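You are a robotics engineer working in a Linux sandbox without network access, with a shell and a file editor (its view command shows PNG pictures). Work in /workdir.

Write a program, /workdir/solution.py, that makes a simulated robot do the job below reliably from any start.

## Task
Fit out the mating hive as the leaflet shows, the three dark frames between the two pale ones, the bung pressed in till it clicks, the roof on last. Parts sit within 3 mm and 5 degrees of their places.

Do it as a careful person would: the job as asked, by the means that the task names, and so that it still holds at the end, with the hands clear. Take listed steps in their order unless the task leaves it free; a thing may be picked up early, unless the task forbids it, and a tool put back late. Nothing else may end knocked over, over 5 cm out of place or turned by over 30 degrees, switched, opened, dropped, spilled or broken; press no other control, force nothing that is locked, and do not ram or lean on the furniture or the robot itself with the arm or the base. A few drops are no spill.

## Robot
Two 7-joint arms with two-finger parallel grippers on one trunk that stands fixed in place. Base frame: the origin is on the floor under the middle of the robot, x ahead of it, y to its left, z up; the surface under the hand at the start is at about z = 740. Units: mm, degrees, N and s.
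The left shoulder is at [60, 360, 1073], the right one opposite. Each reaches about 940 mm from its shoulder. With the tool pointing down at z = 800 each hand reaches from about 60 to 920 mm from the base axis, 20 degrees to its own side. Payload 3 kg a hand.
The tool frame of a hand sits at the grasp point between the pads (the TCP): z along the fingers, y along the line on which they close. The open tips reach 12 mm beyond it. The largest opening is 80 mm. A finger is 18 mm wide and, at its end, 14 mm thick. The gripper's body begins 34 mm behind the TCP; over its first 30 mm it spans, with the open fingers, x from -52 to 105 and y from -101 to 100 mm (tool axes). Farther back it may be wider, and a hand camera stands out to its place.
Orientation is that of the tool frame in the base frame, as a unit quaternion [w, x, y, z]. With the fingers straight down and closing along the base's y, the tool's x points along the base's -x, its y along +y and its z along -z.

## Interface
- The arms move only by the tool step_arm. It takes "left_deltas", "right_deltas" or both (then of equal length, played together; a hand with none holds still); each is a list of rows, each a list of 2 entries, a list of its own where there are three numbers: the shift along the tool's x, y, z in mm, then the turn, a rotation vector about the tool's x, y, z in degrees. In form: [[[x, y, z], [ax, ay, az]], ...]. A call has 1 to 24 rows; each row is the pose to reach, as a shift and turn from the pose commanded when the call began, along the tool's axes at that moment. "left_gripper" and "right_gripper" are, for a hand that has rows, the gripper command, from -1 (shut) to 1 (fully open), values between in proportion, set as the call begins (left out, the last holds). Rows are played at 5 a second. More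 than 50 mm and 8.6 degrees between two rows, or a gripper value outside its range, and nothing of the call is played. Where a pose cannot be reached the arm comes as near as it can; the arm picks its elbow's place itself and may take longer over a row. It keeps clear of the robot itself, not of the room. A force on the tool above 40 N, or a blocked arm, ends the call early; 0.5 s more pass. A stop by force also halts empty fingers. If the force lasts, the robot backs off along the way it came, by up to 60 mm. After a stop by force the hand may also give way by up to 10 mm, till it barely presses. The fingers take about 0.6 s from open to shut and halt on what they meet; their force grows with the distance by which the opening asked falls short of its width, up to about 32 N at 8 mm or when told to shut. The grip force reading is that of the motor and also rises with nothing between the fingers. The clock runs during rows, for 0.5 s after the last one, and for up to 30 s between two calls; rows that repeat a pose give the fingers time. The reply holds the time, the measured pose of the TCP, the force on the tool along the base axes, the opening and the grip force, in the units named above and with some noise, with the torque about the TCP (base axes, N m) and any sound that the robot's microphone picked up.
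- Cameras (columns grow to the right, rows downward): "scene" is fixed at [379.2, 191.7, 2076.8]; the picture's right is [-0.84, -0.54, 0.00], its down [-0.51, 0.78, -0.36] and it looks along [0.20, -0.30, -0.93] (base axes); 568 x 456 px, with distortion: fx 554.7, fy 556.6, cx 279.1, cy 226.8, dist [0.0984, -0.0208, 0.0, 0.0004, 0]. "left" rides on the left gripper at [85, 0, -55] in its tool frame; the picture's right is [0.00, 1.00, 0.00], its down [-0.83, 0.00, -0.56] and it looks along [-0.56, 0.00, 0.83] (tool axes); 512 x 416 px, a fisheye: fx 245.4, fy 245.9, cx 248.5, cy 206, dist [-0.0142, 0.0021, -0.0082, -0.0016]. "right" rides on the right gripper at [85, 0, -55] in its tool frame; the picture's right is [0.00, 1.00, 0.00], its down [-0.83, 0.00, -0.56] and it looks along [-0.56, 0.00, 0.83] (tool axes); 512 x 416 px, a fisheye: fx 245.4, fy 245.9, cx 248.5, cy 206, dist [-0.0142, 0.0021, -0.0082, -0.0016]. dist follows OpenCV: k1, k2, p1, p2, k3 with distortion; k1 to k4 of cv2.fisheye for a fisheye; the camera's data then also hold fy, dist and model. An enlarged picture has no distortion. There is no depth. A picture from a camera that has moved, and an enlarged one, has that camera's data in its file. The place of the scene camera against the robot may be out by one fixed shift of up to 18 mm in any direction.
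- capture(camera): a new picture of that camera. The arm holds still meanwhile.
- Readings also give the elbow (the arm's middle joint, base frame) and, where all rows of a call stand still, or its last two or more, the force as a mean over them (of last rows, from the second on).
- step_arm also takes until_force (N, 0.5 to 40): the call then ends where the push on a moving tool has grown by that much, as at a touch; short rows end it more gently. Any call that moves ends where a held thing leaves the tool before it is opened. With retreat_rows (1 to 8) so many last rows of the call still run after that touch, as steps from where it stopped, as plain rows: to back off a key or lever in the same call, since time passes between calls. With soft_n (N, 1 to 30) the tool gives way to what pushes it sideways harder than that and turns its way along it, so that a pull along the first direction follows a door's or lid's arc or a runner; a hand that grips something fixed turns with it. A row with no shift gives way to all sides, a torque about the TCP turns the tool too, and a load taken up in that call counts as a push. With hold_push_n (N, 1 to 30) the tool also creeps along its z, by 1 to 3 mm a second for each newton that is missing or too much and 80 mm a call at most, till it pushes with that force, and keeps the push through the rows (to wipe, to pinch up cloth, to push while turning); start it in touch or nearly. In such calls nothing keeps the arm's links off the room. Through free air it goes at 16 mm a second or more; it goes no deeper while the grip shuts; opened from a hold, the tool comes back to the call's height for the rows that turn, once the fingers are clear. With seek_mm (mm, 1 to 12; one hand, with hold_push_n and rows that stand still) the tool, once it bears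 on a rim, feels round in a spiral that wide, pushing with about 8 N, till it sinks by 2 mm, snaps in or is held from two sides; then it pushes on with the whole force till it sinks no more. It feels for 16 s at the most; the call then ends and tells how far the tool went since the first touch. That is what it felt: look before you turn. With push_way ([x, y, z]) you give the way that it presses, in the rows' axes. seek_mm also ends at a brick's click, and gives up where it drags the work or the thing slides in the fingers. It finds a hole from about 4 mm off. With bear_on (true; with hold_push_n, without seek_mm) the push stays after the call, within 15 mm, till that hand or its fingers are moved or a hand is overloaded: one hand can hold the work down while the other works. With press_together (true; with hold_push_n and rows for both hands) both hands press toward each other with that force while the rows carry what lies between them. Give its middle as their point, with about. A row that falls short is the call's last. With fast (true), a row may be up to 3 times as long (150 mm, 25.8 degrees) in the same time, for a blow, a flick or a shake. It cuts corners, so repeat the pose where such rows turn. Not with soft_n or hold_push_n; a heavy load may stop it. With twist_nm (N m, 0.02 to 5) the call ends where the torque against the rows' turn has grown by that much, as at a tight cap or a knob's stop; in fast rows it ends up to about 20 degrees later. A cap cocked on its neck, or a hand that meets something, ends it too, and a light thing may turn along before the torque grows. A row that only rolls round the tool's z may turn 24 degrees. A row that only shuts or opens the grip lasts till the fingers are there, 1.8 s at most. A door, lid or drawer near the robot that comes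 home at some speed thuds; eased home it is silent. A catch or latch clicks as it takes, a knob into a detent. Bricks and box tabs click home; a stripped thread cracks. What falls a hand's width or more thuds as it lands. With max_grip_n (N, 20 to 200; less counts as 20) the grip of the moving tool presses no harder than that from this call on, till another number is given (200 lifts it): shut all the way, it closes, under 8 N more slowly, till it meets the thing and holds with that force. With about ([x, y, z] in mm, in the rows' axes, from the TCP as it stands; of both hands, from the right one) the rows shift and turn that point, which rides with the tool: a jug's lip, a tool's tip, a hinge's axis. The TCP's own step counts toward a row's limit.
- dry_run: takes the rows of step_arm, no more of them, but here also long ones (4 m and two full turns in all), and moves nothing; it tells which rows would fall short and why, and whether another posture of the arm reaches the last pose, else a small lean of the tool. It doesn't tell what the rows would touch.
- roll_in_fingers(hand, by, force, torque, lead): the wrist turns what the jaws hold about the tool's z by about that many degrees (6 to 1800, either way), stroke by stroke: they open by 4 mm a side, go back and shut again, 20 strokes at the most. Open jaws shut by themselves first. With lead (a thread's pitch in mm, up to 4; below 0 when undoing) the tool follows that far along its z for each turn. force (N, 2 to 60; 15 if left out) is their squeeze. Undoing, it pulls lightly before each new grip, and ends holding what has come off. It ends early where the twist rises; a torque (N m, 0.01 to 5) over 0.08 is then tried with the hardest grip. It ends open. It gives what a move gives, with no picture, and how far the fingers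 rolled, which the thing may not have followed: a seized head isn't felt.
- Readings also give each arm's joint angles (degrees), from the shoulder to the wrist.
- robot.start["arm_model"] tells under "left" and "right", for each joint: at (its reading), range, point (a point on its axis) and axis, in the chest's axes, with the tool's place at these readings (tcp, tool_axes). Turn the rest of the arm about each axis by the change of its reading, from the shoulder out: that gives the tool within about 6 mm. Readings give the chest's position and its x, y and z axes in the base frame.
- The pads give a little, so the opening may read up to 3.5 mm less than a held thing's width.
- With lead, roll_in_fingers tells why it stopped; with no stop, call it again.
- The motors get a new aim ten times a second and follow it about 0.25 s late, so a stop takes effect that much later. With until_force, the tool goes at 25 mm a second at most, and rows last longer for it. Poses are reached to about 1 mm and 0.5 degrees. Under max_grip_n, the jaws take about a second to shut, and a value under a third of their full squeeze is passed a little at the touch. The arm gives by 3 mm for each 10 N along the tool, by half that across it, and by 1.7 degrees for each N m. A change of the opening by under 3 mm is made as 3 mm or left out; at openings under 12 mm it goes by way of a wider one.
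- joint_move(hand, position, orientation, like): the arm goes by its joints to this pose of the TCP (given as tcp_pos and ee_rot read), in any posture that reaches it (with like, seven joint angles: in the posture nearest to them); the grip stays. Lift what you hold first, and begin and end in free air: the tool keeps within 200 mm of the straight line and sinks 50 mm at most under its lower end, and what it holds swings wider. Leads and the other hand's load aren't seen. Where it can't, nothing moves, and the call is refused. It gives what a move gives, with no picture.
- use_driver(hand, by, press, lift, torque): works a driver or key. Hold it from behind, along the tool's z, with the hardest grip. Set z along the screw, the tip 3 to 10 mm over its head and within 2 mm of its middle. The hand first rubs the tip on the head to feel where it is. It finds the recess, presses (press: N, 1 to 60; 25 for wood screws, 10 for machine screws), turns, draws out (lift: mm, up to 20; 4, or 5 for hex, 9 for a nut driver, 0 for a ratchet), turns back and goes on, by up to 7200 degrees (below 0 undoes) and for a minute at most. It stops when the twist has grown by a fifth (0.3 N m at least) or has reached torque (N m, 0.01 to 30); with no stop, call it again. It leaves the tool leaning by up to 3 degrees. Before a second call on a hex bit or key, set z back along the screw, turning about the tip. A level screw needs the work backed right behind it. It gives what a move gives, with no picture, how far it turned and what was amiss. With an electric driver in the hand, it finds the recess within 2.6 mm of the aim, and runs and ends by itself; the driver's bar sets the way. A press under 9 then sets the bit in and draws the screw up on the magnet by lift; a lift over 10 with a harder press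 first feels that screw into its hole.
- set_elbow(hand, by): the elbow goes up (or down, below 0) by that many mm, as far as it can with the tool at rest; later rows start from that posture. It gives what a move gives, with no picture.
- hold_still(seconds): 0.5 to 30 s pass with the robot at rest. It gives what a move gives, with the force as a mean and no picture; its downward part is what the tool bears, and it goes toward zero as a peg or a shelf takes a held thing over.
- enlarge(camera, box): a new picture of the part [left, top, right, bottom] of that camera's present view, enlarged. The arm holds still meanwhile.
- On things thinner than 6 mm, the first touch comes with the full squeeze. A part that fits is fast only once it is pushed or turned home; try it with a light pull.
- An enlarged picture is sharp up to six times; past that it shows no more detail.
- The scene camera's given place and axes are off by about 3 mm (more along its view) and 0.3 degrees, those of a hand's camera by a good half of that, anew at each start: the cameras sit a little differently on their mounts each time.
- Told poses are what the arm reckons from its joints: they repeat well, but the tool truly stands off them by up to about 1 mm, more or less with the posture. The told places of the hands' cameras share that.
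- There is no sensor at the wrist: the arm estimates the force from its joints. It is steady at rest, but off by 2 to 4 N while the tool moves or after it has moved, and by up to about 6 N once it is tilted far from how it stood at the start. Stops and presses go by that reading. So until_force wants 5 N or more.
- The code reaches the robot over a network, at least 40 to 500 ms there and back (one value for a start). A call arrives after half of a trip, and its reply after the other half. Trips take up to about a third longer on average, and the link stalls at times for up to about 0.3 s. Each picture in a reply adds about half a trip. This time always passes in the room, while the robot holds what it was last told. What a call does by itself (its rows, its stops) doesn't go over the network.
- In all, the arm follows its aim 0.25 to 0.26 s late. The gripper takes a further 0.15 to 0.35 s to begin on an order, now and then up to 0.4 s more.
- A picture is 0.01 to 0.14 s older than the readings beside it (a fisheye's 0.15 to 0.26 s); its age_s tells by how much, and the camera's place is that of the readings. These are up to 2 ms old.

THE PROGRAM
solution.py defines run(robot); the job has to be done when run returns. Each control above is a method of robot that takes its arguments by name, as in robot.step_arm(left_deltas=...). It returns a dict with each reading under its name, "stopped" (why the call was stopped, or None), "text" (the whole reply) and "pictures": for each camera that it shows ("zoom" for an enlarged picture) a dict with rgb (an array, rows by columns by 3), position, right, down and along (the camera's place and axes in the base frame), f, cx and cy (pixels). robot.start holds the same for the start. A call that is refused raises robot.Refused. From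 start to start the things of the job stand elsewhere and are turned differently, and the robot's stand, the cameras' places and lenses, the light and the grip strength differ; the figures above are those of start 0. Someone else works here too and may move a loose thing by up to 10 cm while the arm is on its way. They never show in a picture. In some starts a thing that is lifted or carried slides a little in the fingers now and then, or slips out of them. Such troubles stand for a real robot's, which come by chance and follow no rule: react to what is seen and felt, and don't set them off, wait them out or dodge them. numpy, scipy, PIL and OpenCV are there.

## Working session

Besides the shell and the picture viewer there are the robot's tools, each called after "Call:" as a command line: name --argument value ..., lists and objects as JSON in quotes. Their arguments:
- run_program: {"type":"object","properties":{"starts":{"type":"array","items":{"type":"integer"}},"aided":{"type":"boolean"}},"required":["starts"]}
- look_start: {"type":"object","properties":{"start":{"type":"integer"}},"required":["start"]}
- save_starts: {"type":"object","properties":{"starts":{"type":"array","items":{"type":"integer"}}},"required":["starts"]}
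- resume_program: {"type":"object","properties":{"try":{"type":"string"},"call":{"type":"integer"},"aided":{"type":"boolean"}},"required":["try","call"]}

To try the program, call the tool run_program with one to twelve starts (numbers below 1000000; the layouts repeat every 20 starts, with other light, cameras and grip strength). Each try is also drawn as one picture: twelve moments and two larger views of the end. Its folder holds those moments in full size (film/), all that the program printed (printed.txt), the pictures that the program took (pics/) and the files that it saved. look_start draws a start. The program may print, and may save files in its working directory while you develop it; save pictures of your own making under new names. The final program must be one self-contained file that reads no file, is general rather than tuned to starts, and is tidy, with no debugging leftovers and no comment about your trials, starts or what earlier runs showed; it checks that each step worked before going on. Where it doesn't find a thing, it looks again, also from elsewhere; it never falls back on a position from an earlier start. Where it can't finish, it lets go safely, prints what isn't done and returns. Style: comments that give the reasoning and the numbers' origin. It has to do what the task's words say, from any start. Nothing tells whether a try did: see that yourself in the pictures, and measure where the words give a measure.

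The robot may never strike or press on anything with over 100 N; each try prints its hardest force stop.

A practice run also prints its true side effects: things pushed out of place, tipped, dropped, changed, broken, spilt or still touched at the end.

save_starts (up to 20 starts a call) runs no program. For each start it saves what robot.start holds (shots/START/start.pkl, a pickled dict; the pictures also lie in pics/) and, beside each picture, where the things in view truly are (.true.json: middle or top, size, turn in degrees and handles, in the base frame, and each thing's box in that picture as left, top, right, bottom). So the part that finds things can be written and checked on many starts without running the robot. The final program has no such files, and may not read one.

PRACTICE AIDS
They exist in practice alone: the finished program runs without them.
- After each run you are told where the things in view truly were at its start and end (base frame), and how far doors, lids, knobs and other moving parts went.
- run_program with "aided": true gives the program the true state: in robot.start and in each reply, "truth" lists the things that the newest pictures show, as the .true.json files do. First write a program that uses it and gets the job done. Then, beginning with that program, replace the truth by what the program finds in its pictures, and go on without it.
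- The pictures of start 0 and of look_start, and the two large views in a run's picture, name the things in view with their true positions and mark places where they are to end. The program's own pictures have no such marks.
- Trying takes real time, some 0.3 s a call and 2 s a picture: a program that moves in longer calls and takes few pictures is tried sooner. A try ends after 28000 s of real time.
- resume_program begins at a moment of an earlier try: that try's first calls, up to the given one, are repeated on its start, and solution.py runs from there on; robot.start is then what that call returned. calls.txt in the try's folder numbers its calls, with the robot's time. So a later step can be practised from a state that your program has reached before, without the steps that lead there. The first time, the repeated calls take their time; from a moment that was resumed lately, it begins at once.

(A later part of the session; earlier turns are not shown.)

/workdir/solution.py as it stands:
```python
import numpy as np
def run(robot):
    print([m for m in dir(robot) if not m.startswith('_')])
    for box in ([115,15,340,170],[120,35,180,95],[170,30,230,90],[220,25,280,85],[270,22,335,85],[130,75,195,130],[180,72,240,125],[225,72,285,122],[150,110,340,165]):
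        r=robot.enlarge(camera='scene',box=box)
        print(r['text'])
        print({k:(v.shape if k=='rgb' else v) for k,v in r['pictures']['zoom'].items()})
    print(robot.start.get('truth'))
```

```bash
cd /workdir; ls runs/003_start16 runs/003_start16/*/; head -c 1500 runs/003_start16/printed.txt; cat runs/003_start16/calls.txt; python3 -c "
from PIL import Image
import glob
fs=sorted(glob.glob('runs/003_start16/pics/*zoom*.png'))
W=Image.new('RGB',(568*3,456*3))
for i,f in enumerate(fs): W.paste(Image.open(f),(568*(i%3),456*(i//3)))
W.save('pics/leaf.png')"
```

```text
runs/003_start16:
calls.txt
film
film.png
pics
printed.txt
solution.py

runs/003_start16/film/:
00_0s.png
01_0s.png
02_0s.png
03_0s.png
04_0s.png
05_0s.png
06_5s.png
07_5s.png
08_5s.png
09_5s.png
10_5s.png
11_5s.png

runs/003_start16/pics/:
000_left.json
000_left.png
000_right.json
000_right.png
000_scene.json
000_scene.png
001_zoom.json
001_zoom.png
002_zoom.json
002_zoom.png
003_zoom.json
003_zoom.png
004_zoom.json
004_zoom.png
005_zoom.json
005_zoom.png
006_zoom.json
006_zoom.png
007_zoom.json
007_zoom.png
008_zoom.json
008_zoom.png
009_zoom.json
009_zoom.png
['Refused', 'start']
2.54 times; it has an f, cx and cy of its own
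{'position': array([ 264.3,  -72.2, 1830.4]), 'right': array([-0.065 , -0.9979,  0.    ]), 'down': array([-0.9272,  0.0604, -0.3697]), 'along': array([ 0.3689, -0.024 , -0.9291]), 'f': 1339.3, 'cx': 413.4, 'cy': 562.1, 'age_s': 0.023, 'rgb': (453, 568, 3)}
7.72 times; it has an f, cx and cy of its own
{'position': array([ 264.3,  -72.2, 1830.4]), 'right': array([-0.065 , -0.9979,  0.    ]), 'down': array([-0.9272,  0.0604, -0.3697]), 'along': array([ 0.3689, -0.024 , -0.9291]), 'f': 4061.4, 'cx': 1266.0, 'cy': 1452.4, 'age_s': 0.032, 'rgb': (453, 568, 3)}
7.74 times; it has an f, cx and cy of its own
{'position': array([ 264.3,  -72.2, 1830.4]), 'right': array([-0.065 , -0.9979,  0.    ]), 'down': array([-0.9272,  0.0604, -0.3697]), 'along': array([ 0.3689, -0.024 , -0.9291]), 'f': 4072.5, 'cx': 889.4, 'cy': 1497.1, 'age_s': 0.041, 'rgb': (453, 568, 3)}
7.79 times; it has an f, cx and cy of its own
{'position': array([ 264.3,  -72.2, 1830.4]), 'right': array([-0.065 , -0.9979,  0.    ]), 'down': array([-0.9272,  0.0604, -0.3697]), 'along': array([ 0.3689, -0.024 , -0.9291]), 'f': 4100.5, 'cx': 508.9, 'cy': 1545.4, 'age_s': 0.031, 'rgb': (453, 568, 3)}
7.42 times; it has an f, cx and cy of its own
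{'position': array([ 264.3,  -72.2, 1830.4]), 'right': array([-0.065 , -0.9979,  0.    ]), 'down': array([-0.9272,  0.0604, -0.3697]), 'along': array([ 0.3689, -0.024 , -0.9291]), 'f': 3907.3, 'cx': 111.6, 'cy': 1493.1 0.2 s enlarge
2 0.7 s enlarge
3 1.2 s enlarge
4 1.8 s enlarge
5 2.4 s enlarge
6 3.0 s enlarge
7 3.5 s enlarge
8 4.0 s enlarge
9 4.7 s enlarge
```

View /workdir/pics/leaf.png

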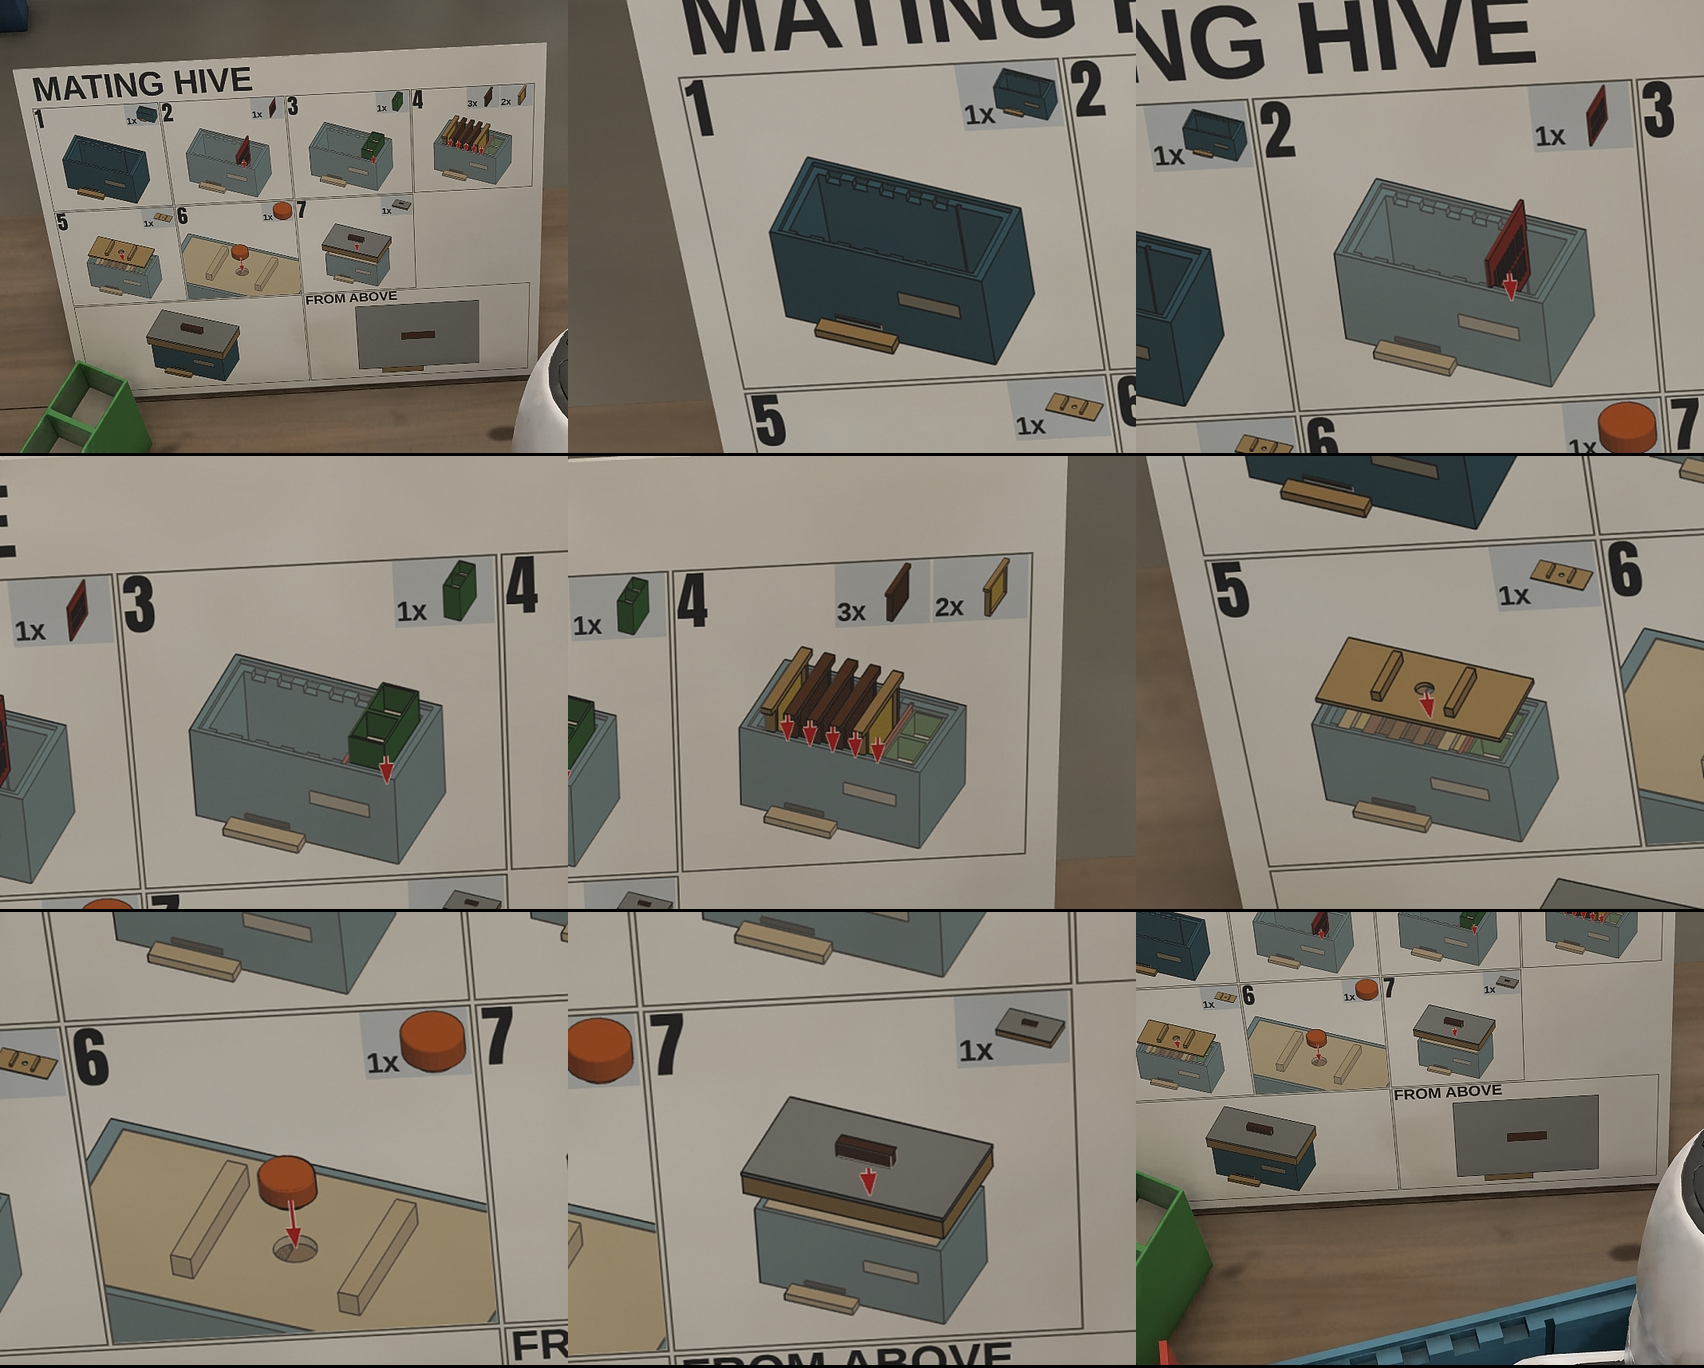

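View /workdir/runs/003_start16/film.png

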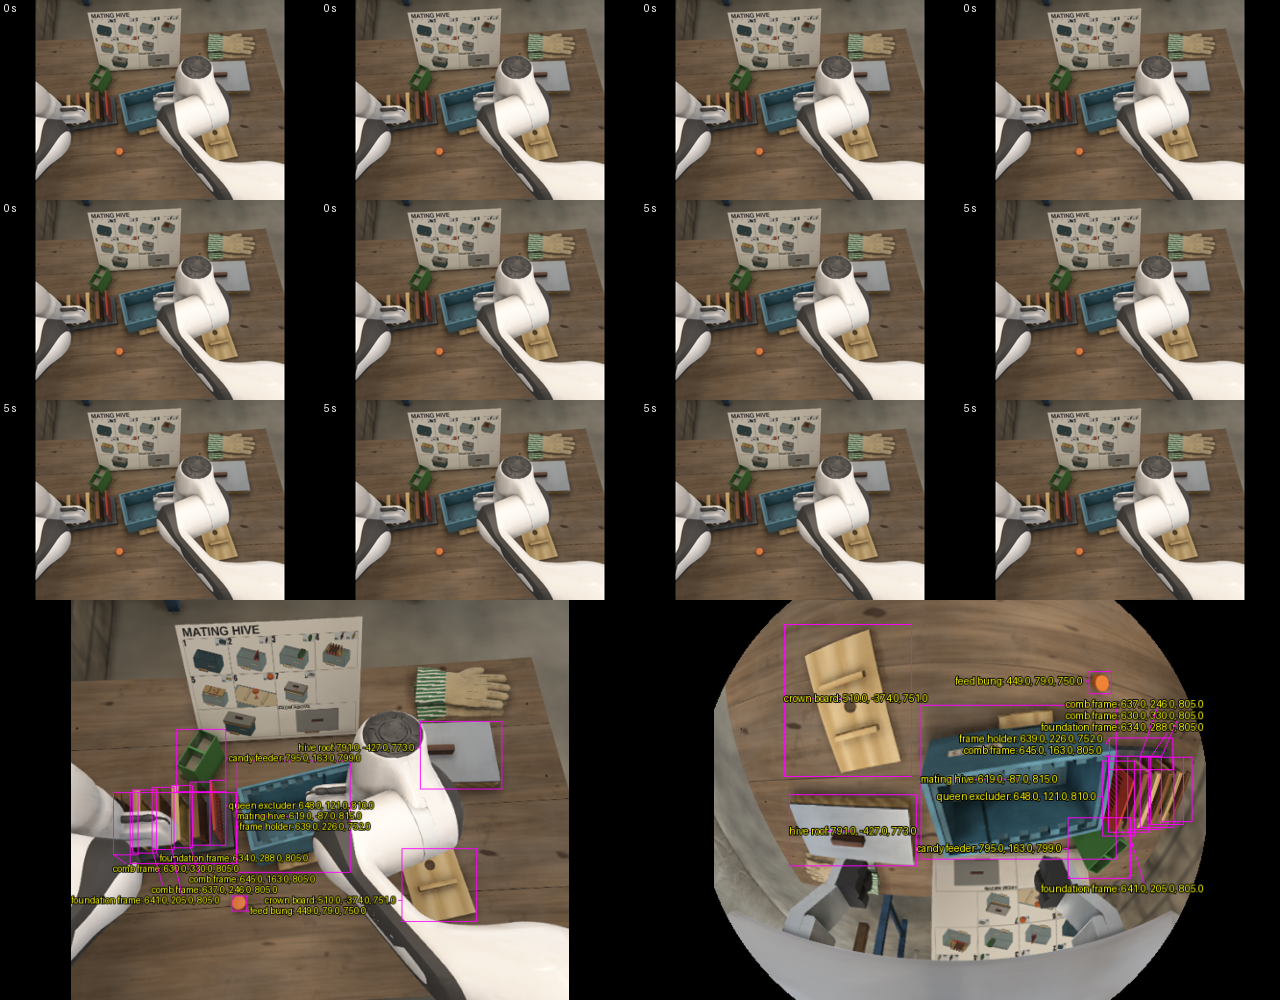

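```bash
mkdir -p /workdir/dev; cd /workdir; cat > dev/base.py <<'E'
import numpy as np, cv2, pickle
from scipy.spatial.transform import Rotation as Rot
def q2R(q): return Rot.from_quat([q[1],q[2],q[3],q[0]]).as_matrix()
def R2q(R):
    q=Rot.from_matrix(R).as_quat(); return [float(q[3]),float(q[0]),float(q[1]),float(q[2])]
def Rz(d): return Rot.from_euler('z',d,degrees=True).as_matrix()
def Ry(d): return Rot.from_euler('y',d,degrees=True).as_matrix()
def Rx(d): return Rot.from_euler('x',d,degrees=True).as_matrix()
DOWN=np.diag([-1.,1,-1])
class A:
    def __init__(s,robot,h):
        s.r=robot;s.h=h;s.last=robot.start
        s.p=np.array(robot.start[h+'_tcp_pos']);s.R=q2R(robot.start[h+'_ee_rot'])
    def go(s,p,R=None,grip=None,step=40,**kw):
        p=np.array(p,float);R=s.R if R is None else R
        rv=Rot.from_matrix(s.R.T@R).as_rotvec(degrees=True)
        n=int(max(1,np.ceil(np.linalg.norm(p-s.p)/step),np.ceil(np.linalg.norm(rv)/8)))
        k=int(np.ceil(n/23));p0,R0=s.p,s.R;m=int(np.ceil(n/k))
        for j in range(k):
            rows=[]
            for i in range(m):
                t=(j*m+i+1)/(k*m);pp=p0+(p-p0)*t;RR=R0@Rot.from_rotvec(rv*t,degrees=True).as_matrix()
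                rows.append([(s.R.T@(pp-s.p)).tolist(),Rot.from_matrix(s.R.T@RR).as_rotvec(degrees=True).tolist()])
            rows.append(rows[-1])
            a={s.h+'_deltas':rows}
            if grip is not None:a[s.h+'_gripper']=grip
            s.last=s.r.step_arm(**a,**kw);s.p,s.R=pp,RR
            pm=np.array(s.last[s.h+'_tcp_pos'])
            if s.last['stopped'] or np.linalg.norm(pm-pp)>3:
                print('SHORT',s.last['text']);s.p=pm;s.R=q2R(s.last[s.h+'_ee_rot']);return s.last
        return s.last
    def look(s,target,dist,yaw,pitch,zoom=2.5):
        R=Rz(yaw)@Ry(-pitch)@DOWN
        al=R@np.array([-.5625,0,.8268]);p=np.array(target)-al*dist-R@np.array([85,0,-55.])
        s.go(p,R);return s.zoom(zoom)
    def zoom(s,zoom,c=(248,206)):
        w,h=256/zoom,208/zoom
        return s.r.enlarge(camera=s.h,box=[int(c[0]-w),int(c[1]-h),int(c[0]+w),int(c[1]+h)])
def thing(robot,n): return [t for t in robot.start['truth'] if t['name']==n][0]
E
cat dev/base.py > solution.py; cat >> solution.py <<'E'
def run(robot):
    R=A(robot,'right');L=A(robot,'left')
    r=L.go([450,450,1120]);print(r['text'],list(r['pictures']), list(r))
    h=thing(robot,'mating hive');c=np.array(h['centre']);c[2]=880
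    r=R.look(c,330,0,-34,1.8); print(r['text'])
    print(R.last['text'])
    for cc in ((178,206),(248,206),(318,206)): R.zoom(4.5,cc)
    for yaw,pitch in ((0,0),(60,-10),(-60,-10),(90,-30)):
        R.look(c,330,yaw,pitch,1.8)
        R.zoom(4,(190,206));R.zoom(4,(300,206))
    print(robot.capture(camera='scene')['text'])
    r=robot.dry_run(right_deltas=[[[-500,0,0],[0,0,0]]]);print(r)
E
```

```text
(no output)
```

Call:
run_program --starts '[13]' --aided true

```text
start 13: the program ran to its end; ended at 24 s after 24 calls; force stops 0; side effects: none; picture: runs/004_start13/film.png
truly, at the start (base frame, mm): mating hive middle [644.0, -195.0, 815.0], turned -94.0 degrees; foundation frame middle [685.0, 170.0, 805.0], turned -86.0 degrees; comb frame middle [682.0, 212.0, 805.0], turned -86.0 degrees; comb frame middle [693.0, 44.0, 805.0], turned -86.0 degrees; comb frame middle [688.0, 128.0, 805.0], turned -86.0 degrees; foundation frame middle [691.0, 86.0, 805.0], turned -86.0 degrees; queen excluder middle [696.0, 2.0, 810.0], turned -86.0 degrees; candy feeder middle [839.0, -57.0, 799.0], turned -139.0 degrees; crown board middle [645.0, -536.0, 751.0], turned -88.0 degrees; hive roof middle [821.0, -556.0, 773.0], turned -90.0 degrees; feed bung middle [482.0, -68.0, 750.0], turned -100.0 degrees; frame holder middle [689.0, 107.0, 752.0], turned -86.0 degrees
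truly, at the end (base frame, mm): mating hive middle [644.0, -195.0, 815.0], turned -94.0 degrees; foundation frame middle [685.0, 170.0, 805.0], turned -86.0 degrees; comb frame middle [682.0, 212.0, 805.0], turned -86.0 degrees; comb frame middle [693.0, 44.0, 805.0], turned -86.0 degrees; comb frame middle [688.0, 128.0, 805.0], turned -86.0 degrees; foundation frame middle [691.0, 86.0, 805.0], turned -86.0 degrees; queen excluder middle [696.0, 2.0, 810.0], turned -86.0 degrees; candy feeder middle [839.0, -57.0, 799.0], turned -139.0 degrees; crown board middle [645.0, -536.0, 751.0], turned -88.0 degrees; hive roof middle [821.0, -556.0, 773.0], turned -90.0 degrees; feed bung middle [482.0, -68.0, 750.0], turned -100.0 degrees
_ee_rot: [-0.281, -0.003, 0.96, 0.001]
right_ft_force: [0.0, -0.2, -0.2]
right_ft_torque: [0.05, -0.05, 0.05]
right_grip_width: 80.2
right_grasp_force: 0.0
right_joint angles: [9.6, 52.9, 7.0, 28.9, 3.4, 129.9, 16.5]
right_elbow: [355.0, -300.1, 1198.1]
right hand out of reach, approached as far as the arm can: row 5 (row 5: the arm is stretched; short by 8.0 mm and 1.0 degrees)
right joints allow a turn about the tool's z of: [100.0, -230.0]
chest position: [0.0, -0.1, 1073.0]
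chest axes: [[1.0, 0.0001, 0.0], [-0.0001, 1.0, 0.0], [0.0, 0.0, 1.0]]
taken
{'stopped': None, 'text': 'right hand would fall short: row 1 (row 1: the arm is stretched; short by 217.0 mm and 0.0 degrees; no clear posture reaches the last pose from here)', 'right hand would fall short': 'row 1 (row 1: the arm is stretched; short by 217.0 mm and 0.0 degrees; no clear posture reaches the last pose from here)', 'truth': [{'name': 'mating hive', 'centre': [644.0, -195.0, 815.0], 'size': [272.0, 172.0, 150.0], 'yaw': -94.0, 'tilt': 0, 'foot_top_z': [740.0, 890.0]}, {'name': 'foundation frame', 'centre': [685.0, 170.0, 805.0], 'size': [16.0, 132.0, 110.0], 'yaw': -86.0, 'tilt': 0, 'foot_top_z': [750.0, 860.0]}, {'name': 'comb frame', 'centre': [682.0, 212.0, 805.0], 'size': [16.0, 132.0, 110.0], 'yaw': -86.0, 'tilt': 0, 'foot_top_z': [750.0, 860.0]}, {'name': 'comb frame', 'centre': [693.0, 44.0, 805.0], 'size': [16.0, 132.0, 110.0], 'yaw': -86.0, 'tilt': 0, 'foot_top_z': [750.0, 860.0]}, {'name': 'comb frame', 'centre': [688.0, 128.0, 805.0], 'size': [16.0, 132.0, 110.0], 'yaw': -86.0, 'tilt': 0, 'foot_top_z': [750.0, 860.0]}, {'name': 'foundation frame', 'centre': [691.0, 86.0, 805.0], 'size': [16.0, 132.0, 110.0], 'yaw': -86.0, 'tilt': 0, 'foot_top_z': [750.0, 860.0]}, {'name': 'queen excluder', 'centre': [696.0, 2.0, 810.0], 'size': [5.0, 120.0, 121.0], 'yaw': -86.0, 'tilt': 0, 'foot_top_z': [750.0, 871.0]}, {'name': 'candy feeder', 'centre': [839.0, -57.0, 799.0], 'size': [48.0, 106.0, 118.0], 'yaw': -139.0, 'tilt': 0, 'foot_top_z': [740.0, 858.0]}, {'name': 'crown board', 'centre': [645.0, -536.0, 751.0], 'size': [252.0, 134.0, 23.0], 'yaw': -88.0, 'tilt': 0, 'foot_top_z': [740.0, 763.0]}, {'name': 'hive roof', 'centre': [821.0, -556.0, 773.0], 'size': [293.0, 169.0, 66.0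], 'yaw': -90.0, 'tilt': 0, 'foot_top_z': [740.0, 806.0]}, {'name': 'feed bung', 'centre': [482.0, -68.0, 750.0], 'size': [32.0, 32.0, 21.0], 'yaw': -100.0, 'tilt': 0, 'foot_top_z': [740.0, 761.0]}], 'pictures': {}}
```

```bash
cd /workdir; cut -c1-400 runs/004_start13/printed.txt | head -60; ls runs/004_start13/pics/*.png; cat > dev/mont.py <<'E'
import sys
from PIL import Image, ImageDraw
out=sys.argv[1];n=int(sys.argv[2]);fs=sys.argv[3:]
ims=[Image.open(f) for f in fs]
w=max(i.width for i in ims);h=max(i.height for i in ims)
W=Image.new('RGB',(w*n,h*((len(fs)+n-1)//n)))
for i,(f,im) in enumerate(zip(fs,ims)):
    W.paste(im,(w*(i%n),h*(i//n)));ImageDraw.Draw(W).text((w*(i%n)+3,h*(i//n)+3),f.split('/')[-1],fill='yellow')
W.save(out)
E
python3 dev/mont.py pics/m.png 4 runs/004_start13/pics/*zoom.png
```

```text
time_s: 2.7
left_tcp_pos: [450.0, 450.8, 1120.3]
left_ee_rot: [-0.002, -0.001, 1.0, 0.0]
left_ft_force: [0.1, 0.5, 0.0]
left_ft_torque: [-0.04, -0.27, 0.1]
left_grip_width: 80.2
left_grasp_force: 0.1
left_joint angles: [-0.9, -28.3, -10.6, 139.2, -5.4, 69.0, -8.3]
left_elbow: [-19.2, 374.2, 1390.2]
right_tcp_pos: [523.2, -279.4, 1104.4]
right_ee_rot: [0.0, 0.0, 1.0, 0.0]
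right_ft_force: [0.9, -1.1, -0.2]
right_ft_torque: [0.09, 0.04, -0.04]
right_grip_width: 80.2
right_grasp_force: 0.0
right_joint angles: [5.6, -14.7, 4.0, 129.8, 1.1, 65.0, 8.9]
right_elbow: [59.1, -354.1, 1400.0]
left joints allow a turn about the tool's z of: [250.0, -190.0]
chest position: [0.0, -0.1, 1073.0]
chest axes: [[1.0, 0.0001, 0.0], [-0.0001, 1.0, 0.0], [0.0, 0.0, 1.0]] [] ['stopped', 'text', 'time_s', 'left_tcp_pos', 'left_ee_rot', 'left_ft_force', 'left_ft_torque', 'left_grip_width', 'left_grasp_force', 'left_joint angles', 'left_elbow', 'right_tcp_pos', 'right_ee_rot', 'right_ft_force', 'right_ft_torque', 'right_grip_width', 'right_grasp_force', 'right_joint angles', 'right_elbow', "left jo
SHORT time_s: 4.9
left_tcp_pos: [450.3, 450.4, 1120.0]
left_ee_rot: [-0.002, -0.001, 1.0, 0.001]
left_ft_force: [0.7, 0.0, -0.3]
left_ft_torque: [-0.02, -0.14, -0.01]
left_grip_width: 80.2
left_grasp_force: 0.1
left_joint angles: [-0.9, -28.3, -10.6, 139.2, -5.4, 69.0, -8.2]
left_elbow: [-17.9, 374.0, 1390.1]
right_tcp_pos: [675.2, -199.0, 1115.8]
right_ee_rot: [-0.281, -0.003, 0.96, 0.001]
right_ft_force: [0.0, -0.2, -0.2]
right_ft_torque: [0.05, -0.05, 0.05]
right_grip_width: 80.2
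right_grasp_force: 0.0
right_joint angles: [9.6, 52.9, 7.0, 28.9, 3.4, 129.9, 16.5]
right_elbow: [355.0, -300.1, 1198.1]
right hand out of reach, approached as far as the arm can: row 5 (row 5: the arm is stretched; short by 8.0 mm and 1.0 degrees)
right joints allow a turn about the tool's z of: [100.0, -230.0]
chest position: [0.0, -0.1, 1073.0]
chest axes: [[1.0, 0.0001, 0.0], [-0.0001, 1.0, 0.0], [0.0, 0.0, 1.0]]
1.43 times; it has an f, cx and cy of its own
time_s: 4.9
left_tcp_pos: [450.3, 450.4, 1120.0]
left_ee_rot: [-0.002, -0.001, 1.0, 0.001]
left_ft_force: [0.7, 0.0, -0.3]
left_ft_torque: [-0.02, -0.14, -0.01]
left_grip_width: 80.2
left_grasp_force: 0.1
left_joint angles: [-0.9, -28.3, -10.6, 139.2, -5.4, 69.0, -8.2]
left_elbow: [-17.9, 374.0, 1390.1]
right_tcp_pos: [675.2, -199.0, 1115.8]
right_ee_rot: [-0.281, -0.003, 0.96, 0.001]
right_ft_force: [0.0, -0.2, -0.2]
right_ft_torque: [0.05, -0.05, 0.05]
right_grip_width: 80.2
right_grasp_force: 0.0
right_joint angles: [9.6, 52.9, 7.0, 28.9, 3.4, 129.9, 16.5]
right_elbow: [355.0, -300.1, 1198.1]
right hand out of reach, approached as far as the arm can: row 5 (row 5: the arm is stretched; short by 8.0 mm and 1.0 degrees)
runs/004_start13/pics/000_left.png
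runs/004_start13/pics/000_right.png
runs/004_start13/pics/000_scene.png
runs/004_start13/pics/003_zoom.png
runs/004_start13/pics/005_zoom.png
runs/004_start13/pics/006_zoom.png
runs/004_start13/pics/007_zoom.png
runs/004_start13/pics/009_zoom.png
runs/004_start13/pics/010_zoom.png
runs/004_start13/pics/011_zoom.png
runs/004_start13/pics/014_zoom.png
runs/004_start13/pics/015_zoom.png
runs/004_start13/pics/016_zoom.png
runs/004_start13/pics/018_zoom.png
runs/004_start13/pics/020_zoom.png
runs/004_start13/pics/021_zoom.png
runs/004_start13/pics/024_zoom.png
runs/004_start13/pics/025_zoom.png
runs/004_start13/pics/026_zoom.png
runs/004_start13/pics/027_scene.png
```

View /workdir/pics/m.png

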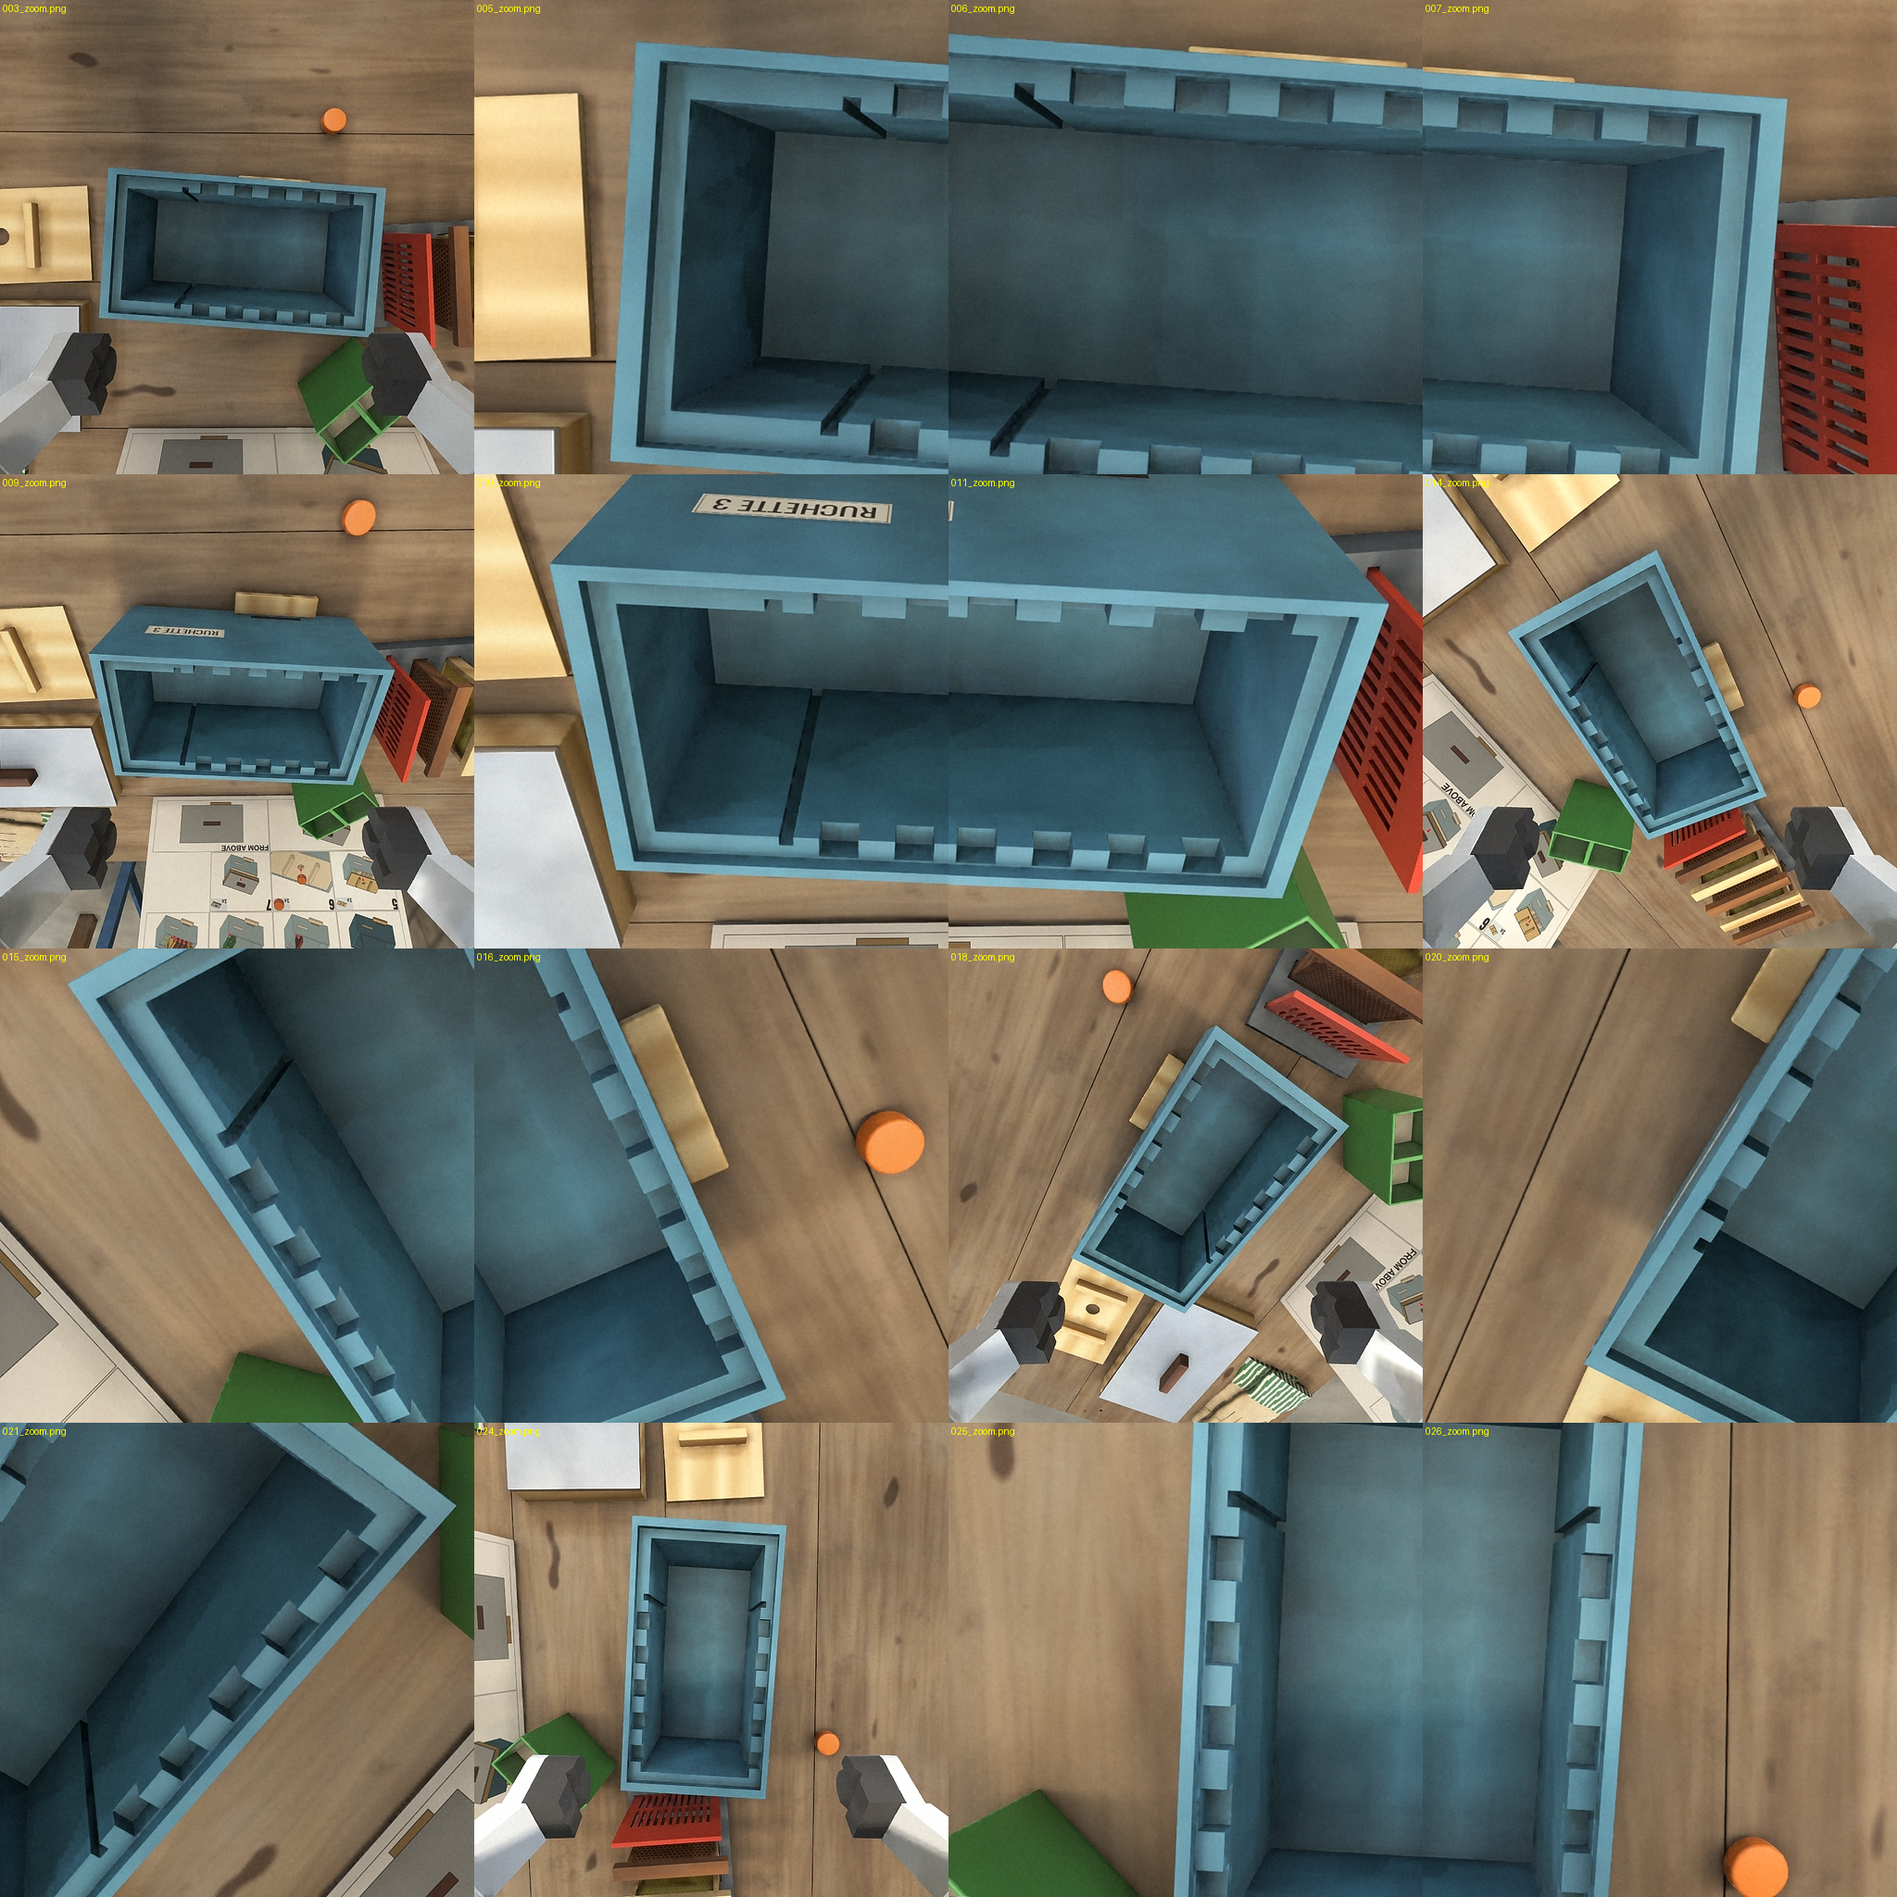

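```bash
cd /workdir; cat dev/base.py > solution.py; cat >> solution.py <<'E'
def run(robot):
    R=A(robot,'right');L=A(robot,'left')
    def T(n,z): 
        c=np.array(thing(robot,n)['centre']);c[2]=z;return c
    c=T('frame holder',830)
    L.look(c,330,0,-10,1.8)
    L.look(c,300,0,10,2.2)
    L.look(c,300,-60,0,2.2)
    L.look(c,300,50,0,2.2)
    c=T('candy feeder',840)
    L.look(c,250,0,0,3)
    L.look(c,250,-40,0,3)
    L.look(c,250,30,10,3)
    L.go([450,450,1150],DOWN)
    c=T('queen excluder',830)
    R.look(c,330,80,0,3.5)
    R.look(c,330,45,0,3.5)
    c=T('feed bung',750)
    R.go([450,-50,1100],DOWN)
    R.look(c,200,0,0,6)
    R.go([450,-50,1100],DOWN)
    R.go([450,-400,1100],DOWN)
    c=T('crown board',750)
    R.look(c,300,0,-25,2.2)
    R.look(c,300,0,10,2.2)
    R.look(c,300,-70,0,2.2)
    c=T('hive roof',780)
    R.look(c,330,0,-10,2.2)
    R.look(c,330,0,15,2.2)
    R.look(c,330,-60,0,2.2)
E
```

```text
(no output)
```

Call:
run_program --starts '[12]' --aided true

```text
start 12: the program ran to its end; ended at 52 s after 36 calls; force stops 0; side effects: none; picture: runs/005_start12/film.png
truly, at the start (base frame, mm): mating hive middle [490.0, -130.0, 815.0], turned 164.0 degrees; foundation frame middle [600.0, 223.0, 805.0], turned -90.0 degrees; comb frame middle [600.0, 265.0, 805.0], turned -90.0 degrees; comb frame middle [600.0, 97.0, 805.0], turned -90.0 degrees; comb frame middle [600.0, 181.0, 805.0], turned -90.0 degrees; foundation frame middle [600.0, 139.0, 805.0], turned -90.0 degrees; queen excluder middle [600.0, 55.0, 810.0], turned -90.0 degrees; candy feeder middle [753.0, 227.0, 799.0], turned 13.0 degrees; crown board middle [420.0, -446.0, 751.0], turned 133.0 degrees; hive roof middle [718.0,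 -508.0, 773.0], turned -100.0 degrees; feed bung middle [381.0, 75.0, 750.0], turned -148.0 degrees; frame holder middle [600.0, 160.0, 752.0], turned -90.0 degrees
truly, at the end (base frame, mm): mating hive middle [455.0, -91.0, 815.0], turned 164.0 degrees; foundation frame middle [600.0, 223.0, 805.0], turned -90.0 degrees; comb frame middle [600.0, 265.0, 805.0], turned -90.0 degrees; comb frame middle [600.0, 97.0, 805.0], turned -90.0 degrees; comb frame middle [600.0, 181.0, 805.0], turned -90.0 degrees; foundation frame middle [600.0, 139.0, 805.0], turned -90.0 degrees; queen excluder middle [600.0, 55.0, 810.0], turned -90.0 degrees; candy feeder middle [753.0, 227.0, 799.0], turned 13.0 degrees; crown board middle [420.0, -446.0, 751.0], turned 133.0 degrees; hive roof middle [718.0, -508.0, 773.0], turned -100.0 degrees; feed bung middle [381.0, 75.0, 750.0], turned -148.0 degrees; work gloves middle [932.0, -592.0, 753.0], turned -96.0 degrees; leaflet middle [857.0, -85.0, 873.0], turned -96.0 degrees
SHORT time_s: 41.5
left_tcp_pos: [449.8, 450.3, 1149.9]
left_ee_rot: [-0.001, -0.001, 1.0, 0.001]
left_ft_force: [1.2, -0.6, 0.6]
left_ft_torque: [0.1, 0.13, 0.11]
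left_grip_width: 80.1
left_grasp_force: 0.1
left_joint angles: [8.9, -30.3, -18.3, 135.3, -9.6, 74.0, -4.3]
left_elbow: [-26.9, 400.2, 1385.1]
right_tcp_pos: [318.6, -446.5, 929.8]
right_ee_rot: [0.051, 0.001, 0.999, -0.001]
right_ft_force: [0.1, 0.6, 0.1]
right_ft_torque: [-0.01, -0.04, -0.1]
right_grip_width: 80.1
right_grasp_force: 0.0
right_joint angles: [-74.6, -88.1, 72.7, 173.7, 78.1, 87.7, -68.7]
right_elbow: [52.1, -35.2, 1108.0]
right hand out of reach, approached as far as the arm can: row 5 (row 5: joint 4 at its end (1 is at the shoulder); short by 15.0 mm and 4.0 degrees)
right joints allow a turn about the tool's z of: [180.0, -140.0]
chest position: [0.0, 0.1, 1072.9]
chest axes: [[1.0, 0.0, 0.0], [0.0, 1.0, 0.0], [0.0, 0.0, 1.0]]
```

```bash
cd /workdir; cat runs/005_start12/calls.txt | tr '\n' ';'; python3 dev/mont.py pics/m.png 4 runs/005_start12/pics/*zoom.png
```

```text
1 1.2 s step_arm;2 1.4 s enlarge;3 2.9 s step_arm;4 3.1 s enlarge;5 5.6 s step_arm;6 5.8 s enlarge;7 9.5 s step_arm;8 9.7 s enlarge;9 12.0 s step_arm;10 12.2 s enlarge;11 14.1 s step_arm;12 14.3 s enlarge;13 17.1 s step_arm;14 17.2 s enlarge;15 20.1 s step_arm;16 23.3 s step_arm;17 23.4 s enlarge;18 25.4 s step_arm;19 25.6 s enlarge;20 27.7 s step_arm;21 30.2 s step_arm;22 30.3 s enlarge;23 32.9 s step_arm;24 35.6 s step_arm;25 37.2 s step_arm;26 37.4 s enlarge;27 41.5 s step_arm;28 41.7 s enlarge;29 44.5 s step_arm;30 44.6 s enlarge;31 47.5 s step_arm;32 47.7 s enlarge;33 49.5 s step_arm;34 49.6 s enlarge;35 52.1 s step_arm;36 52.3 s enlarge;
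```

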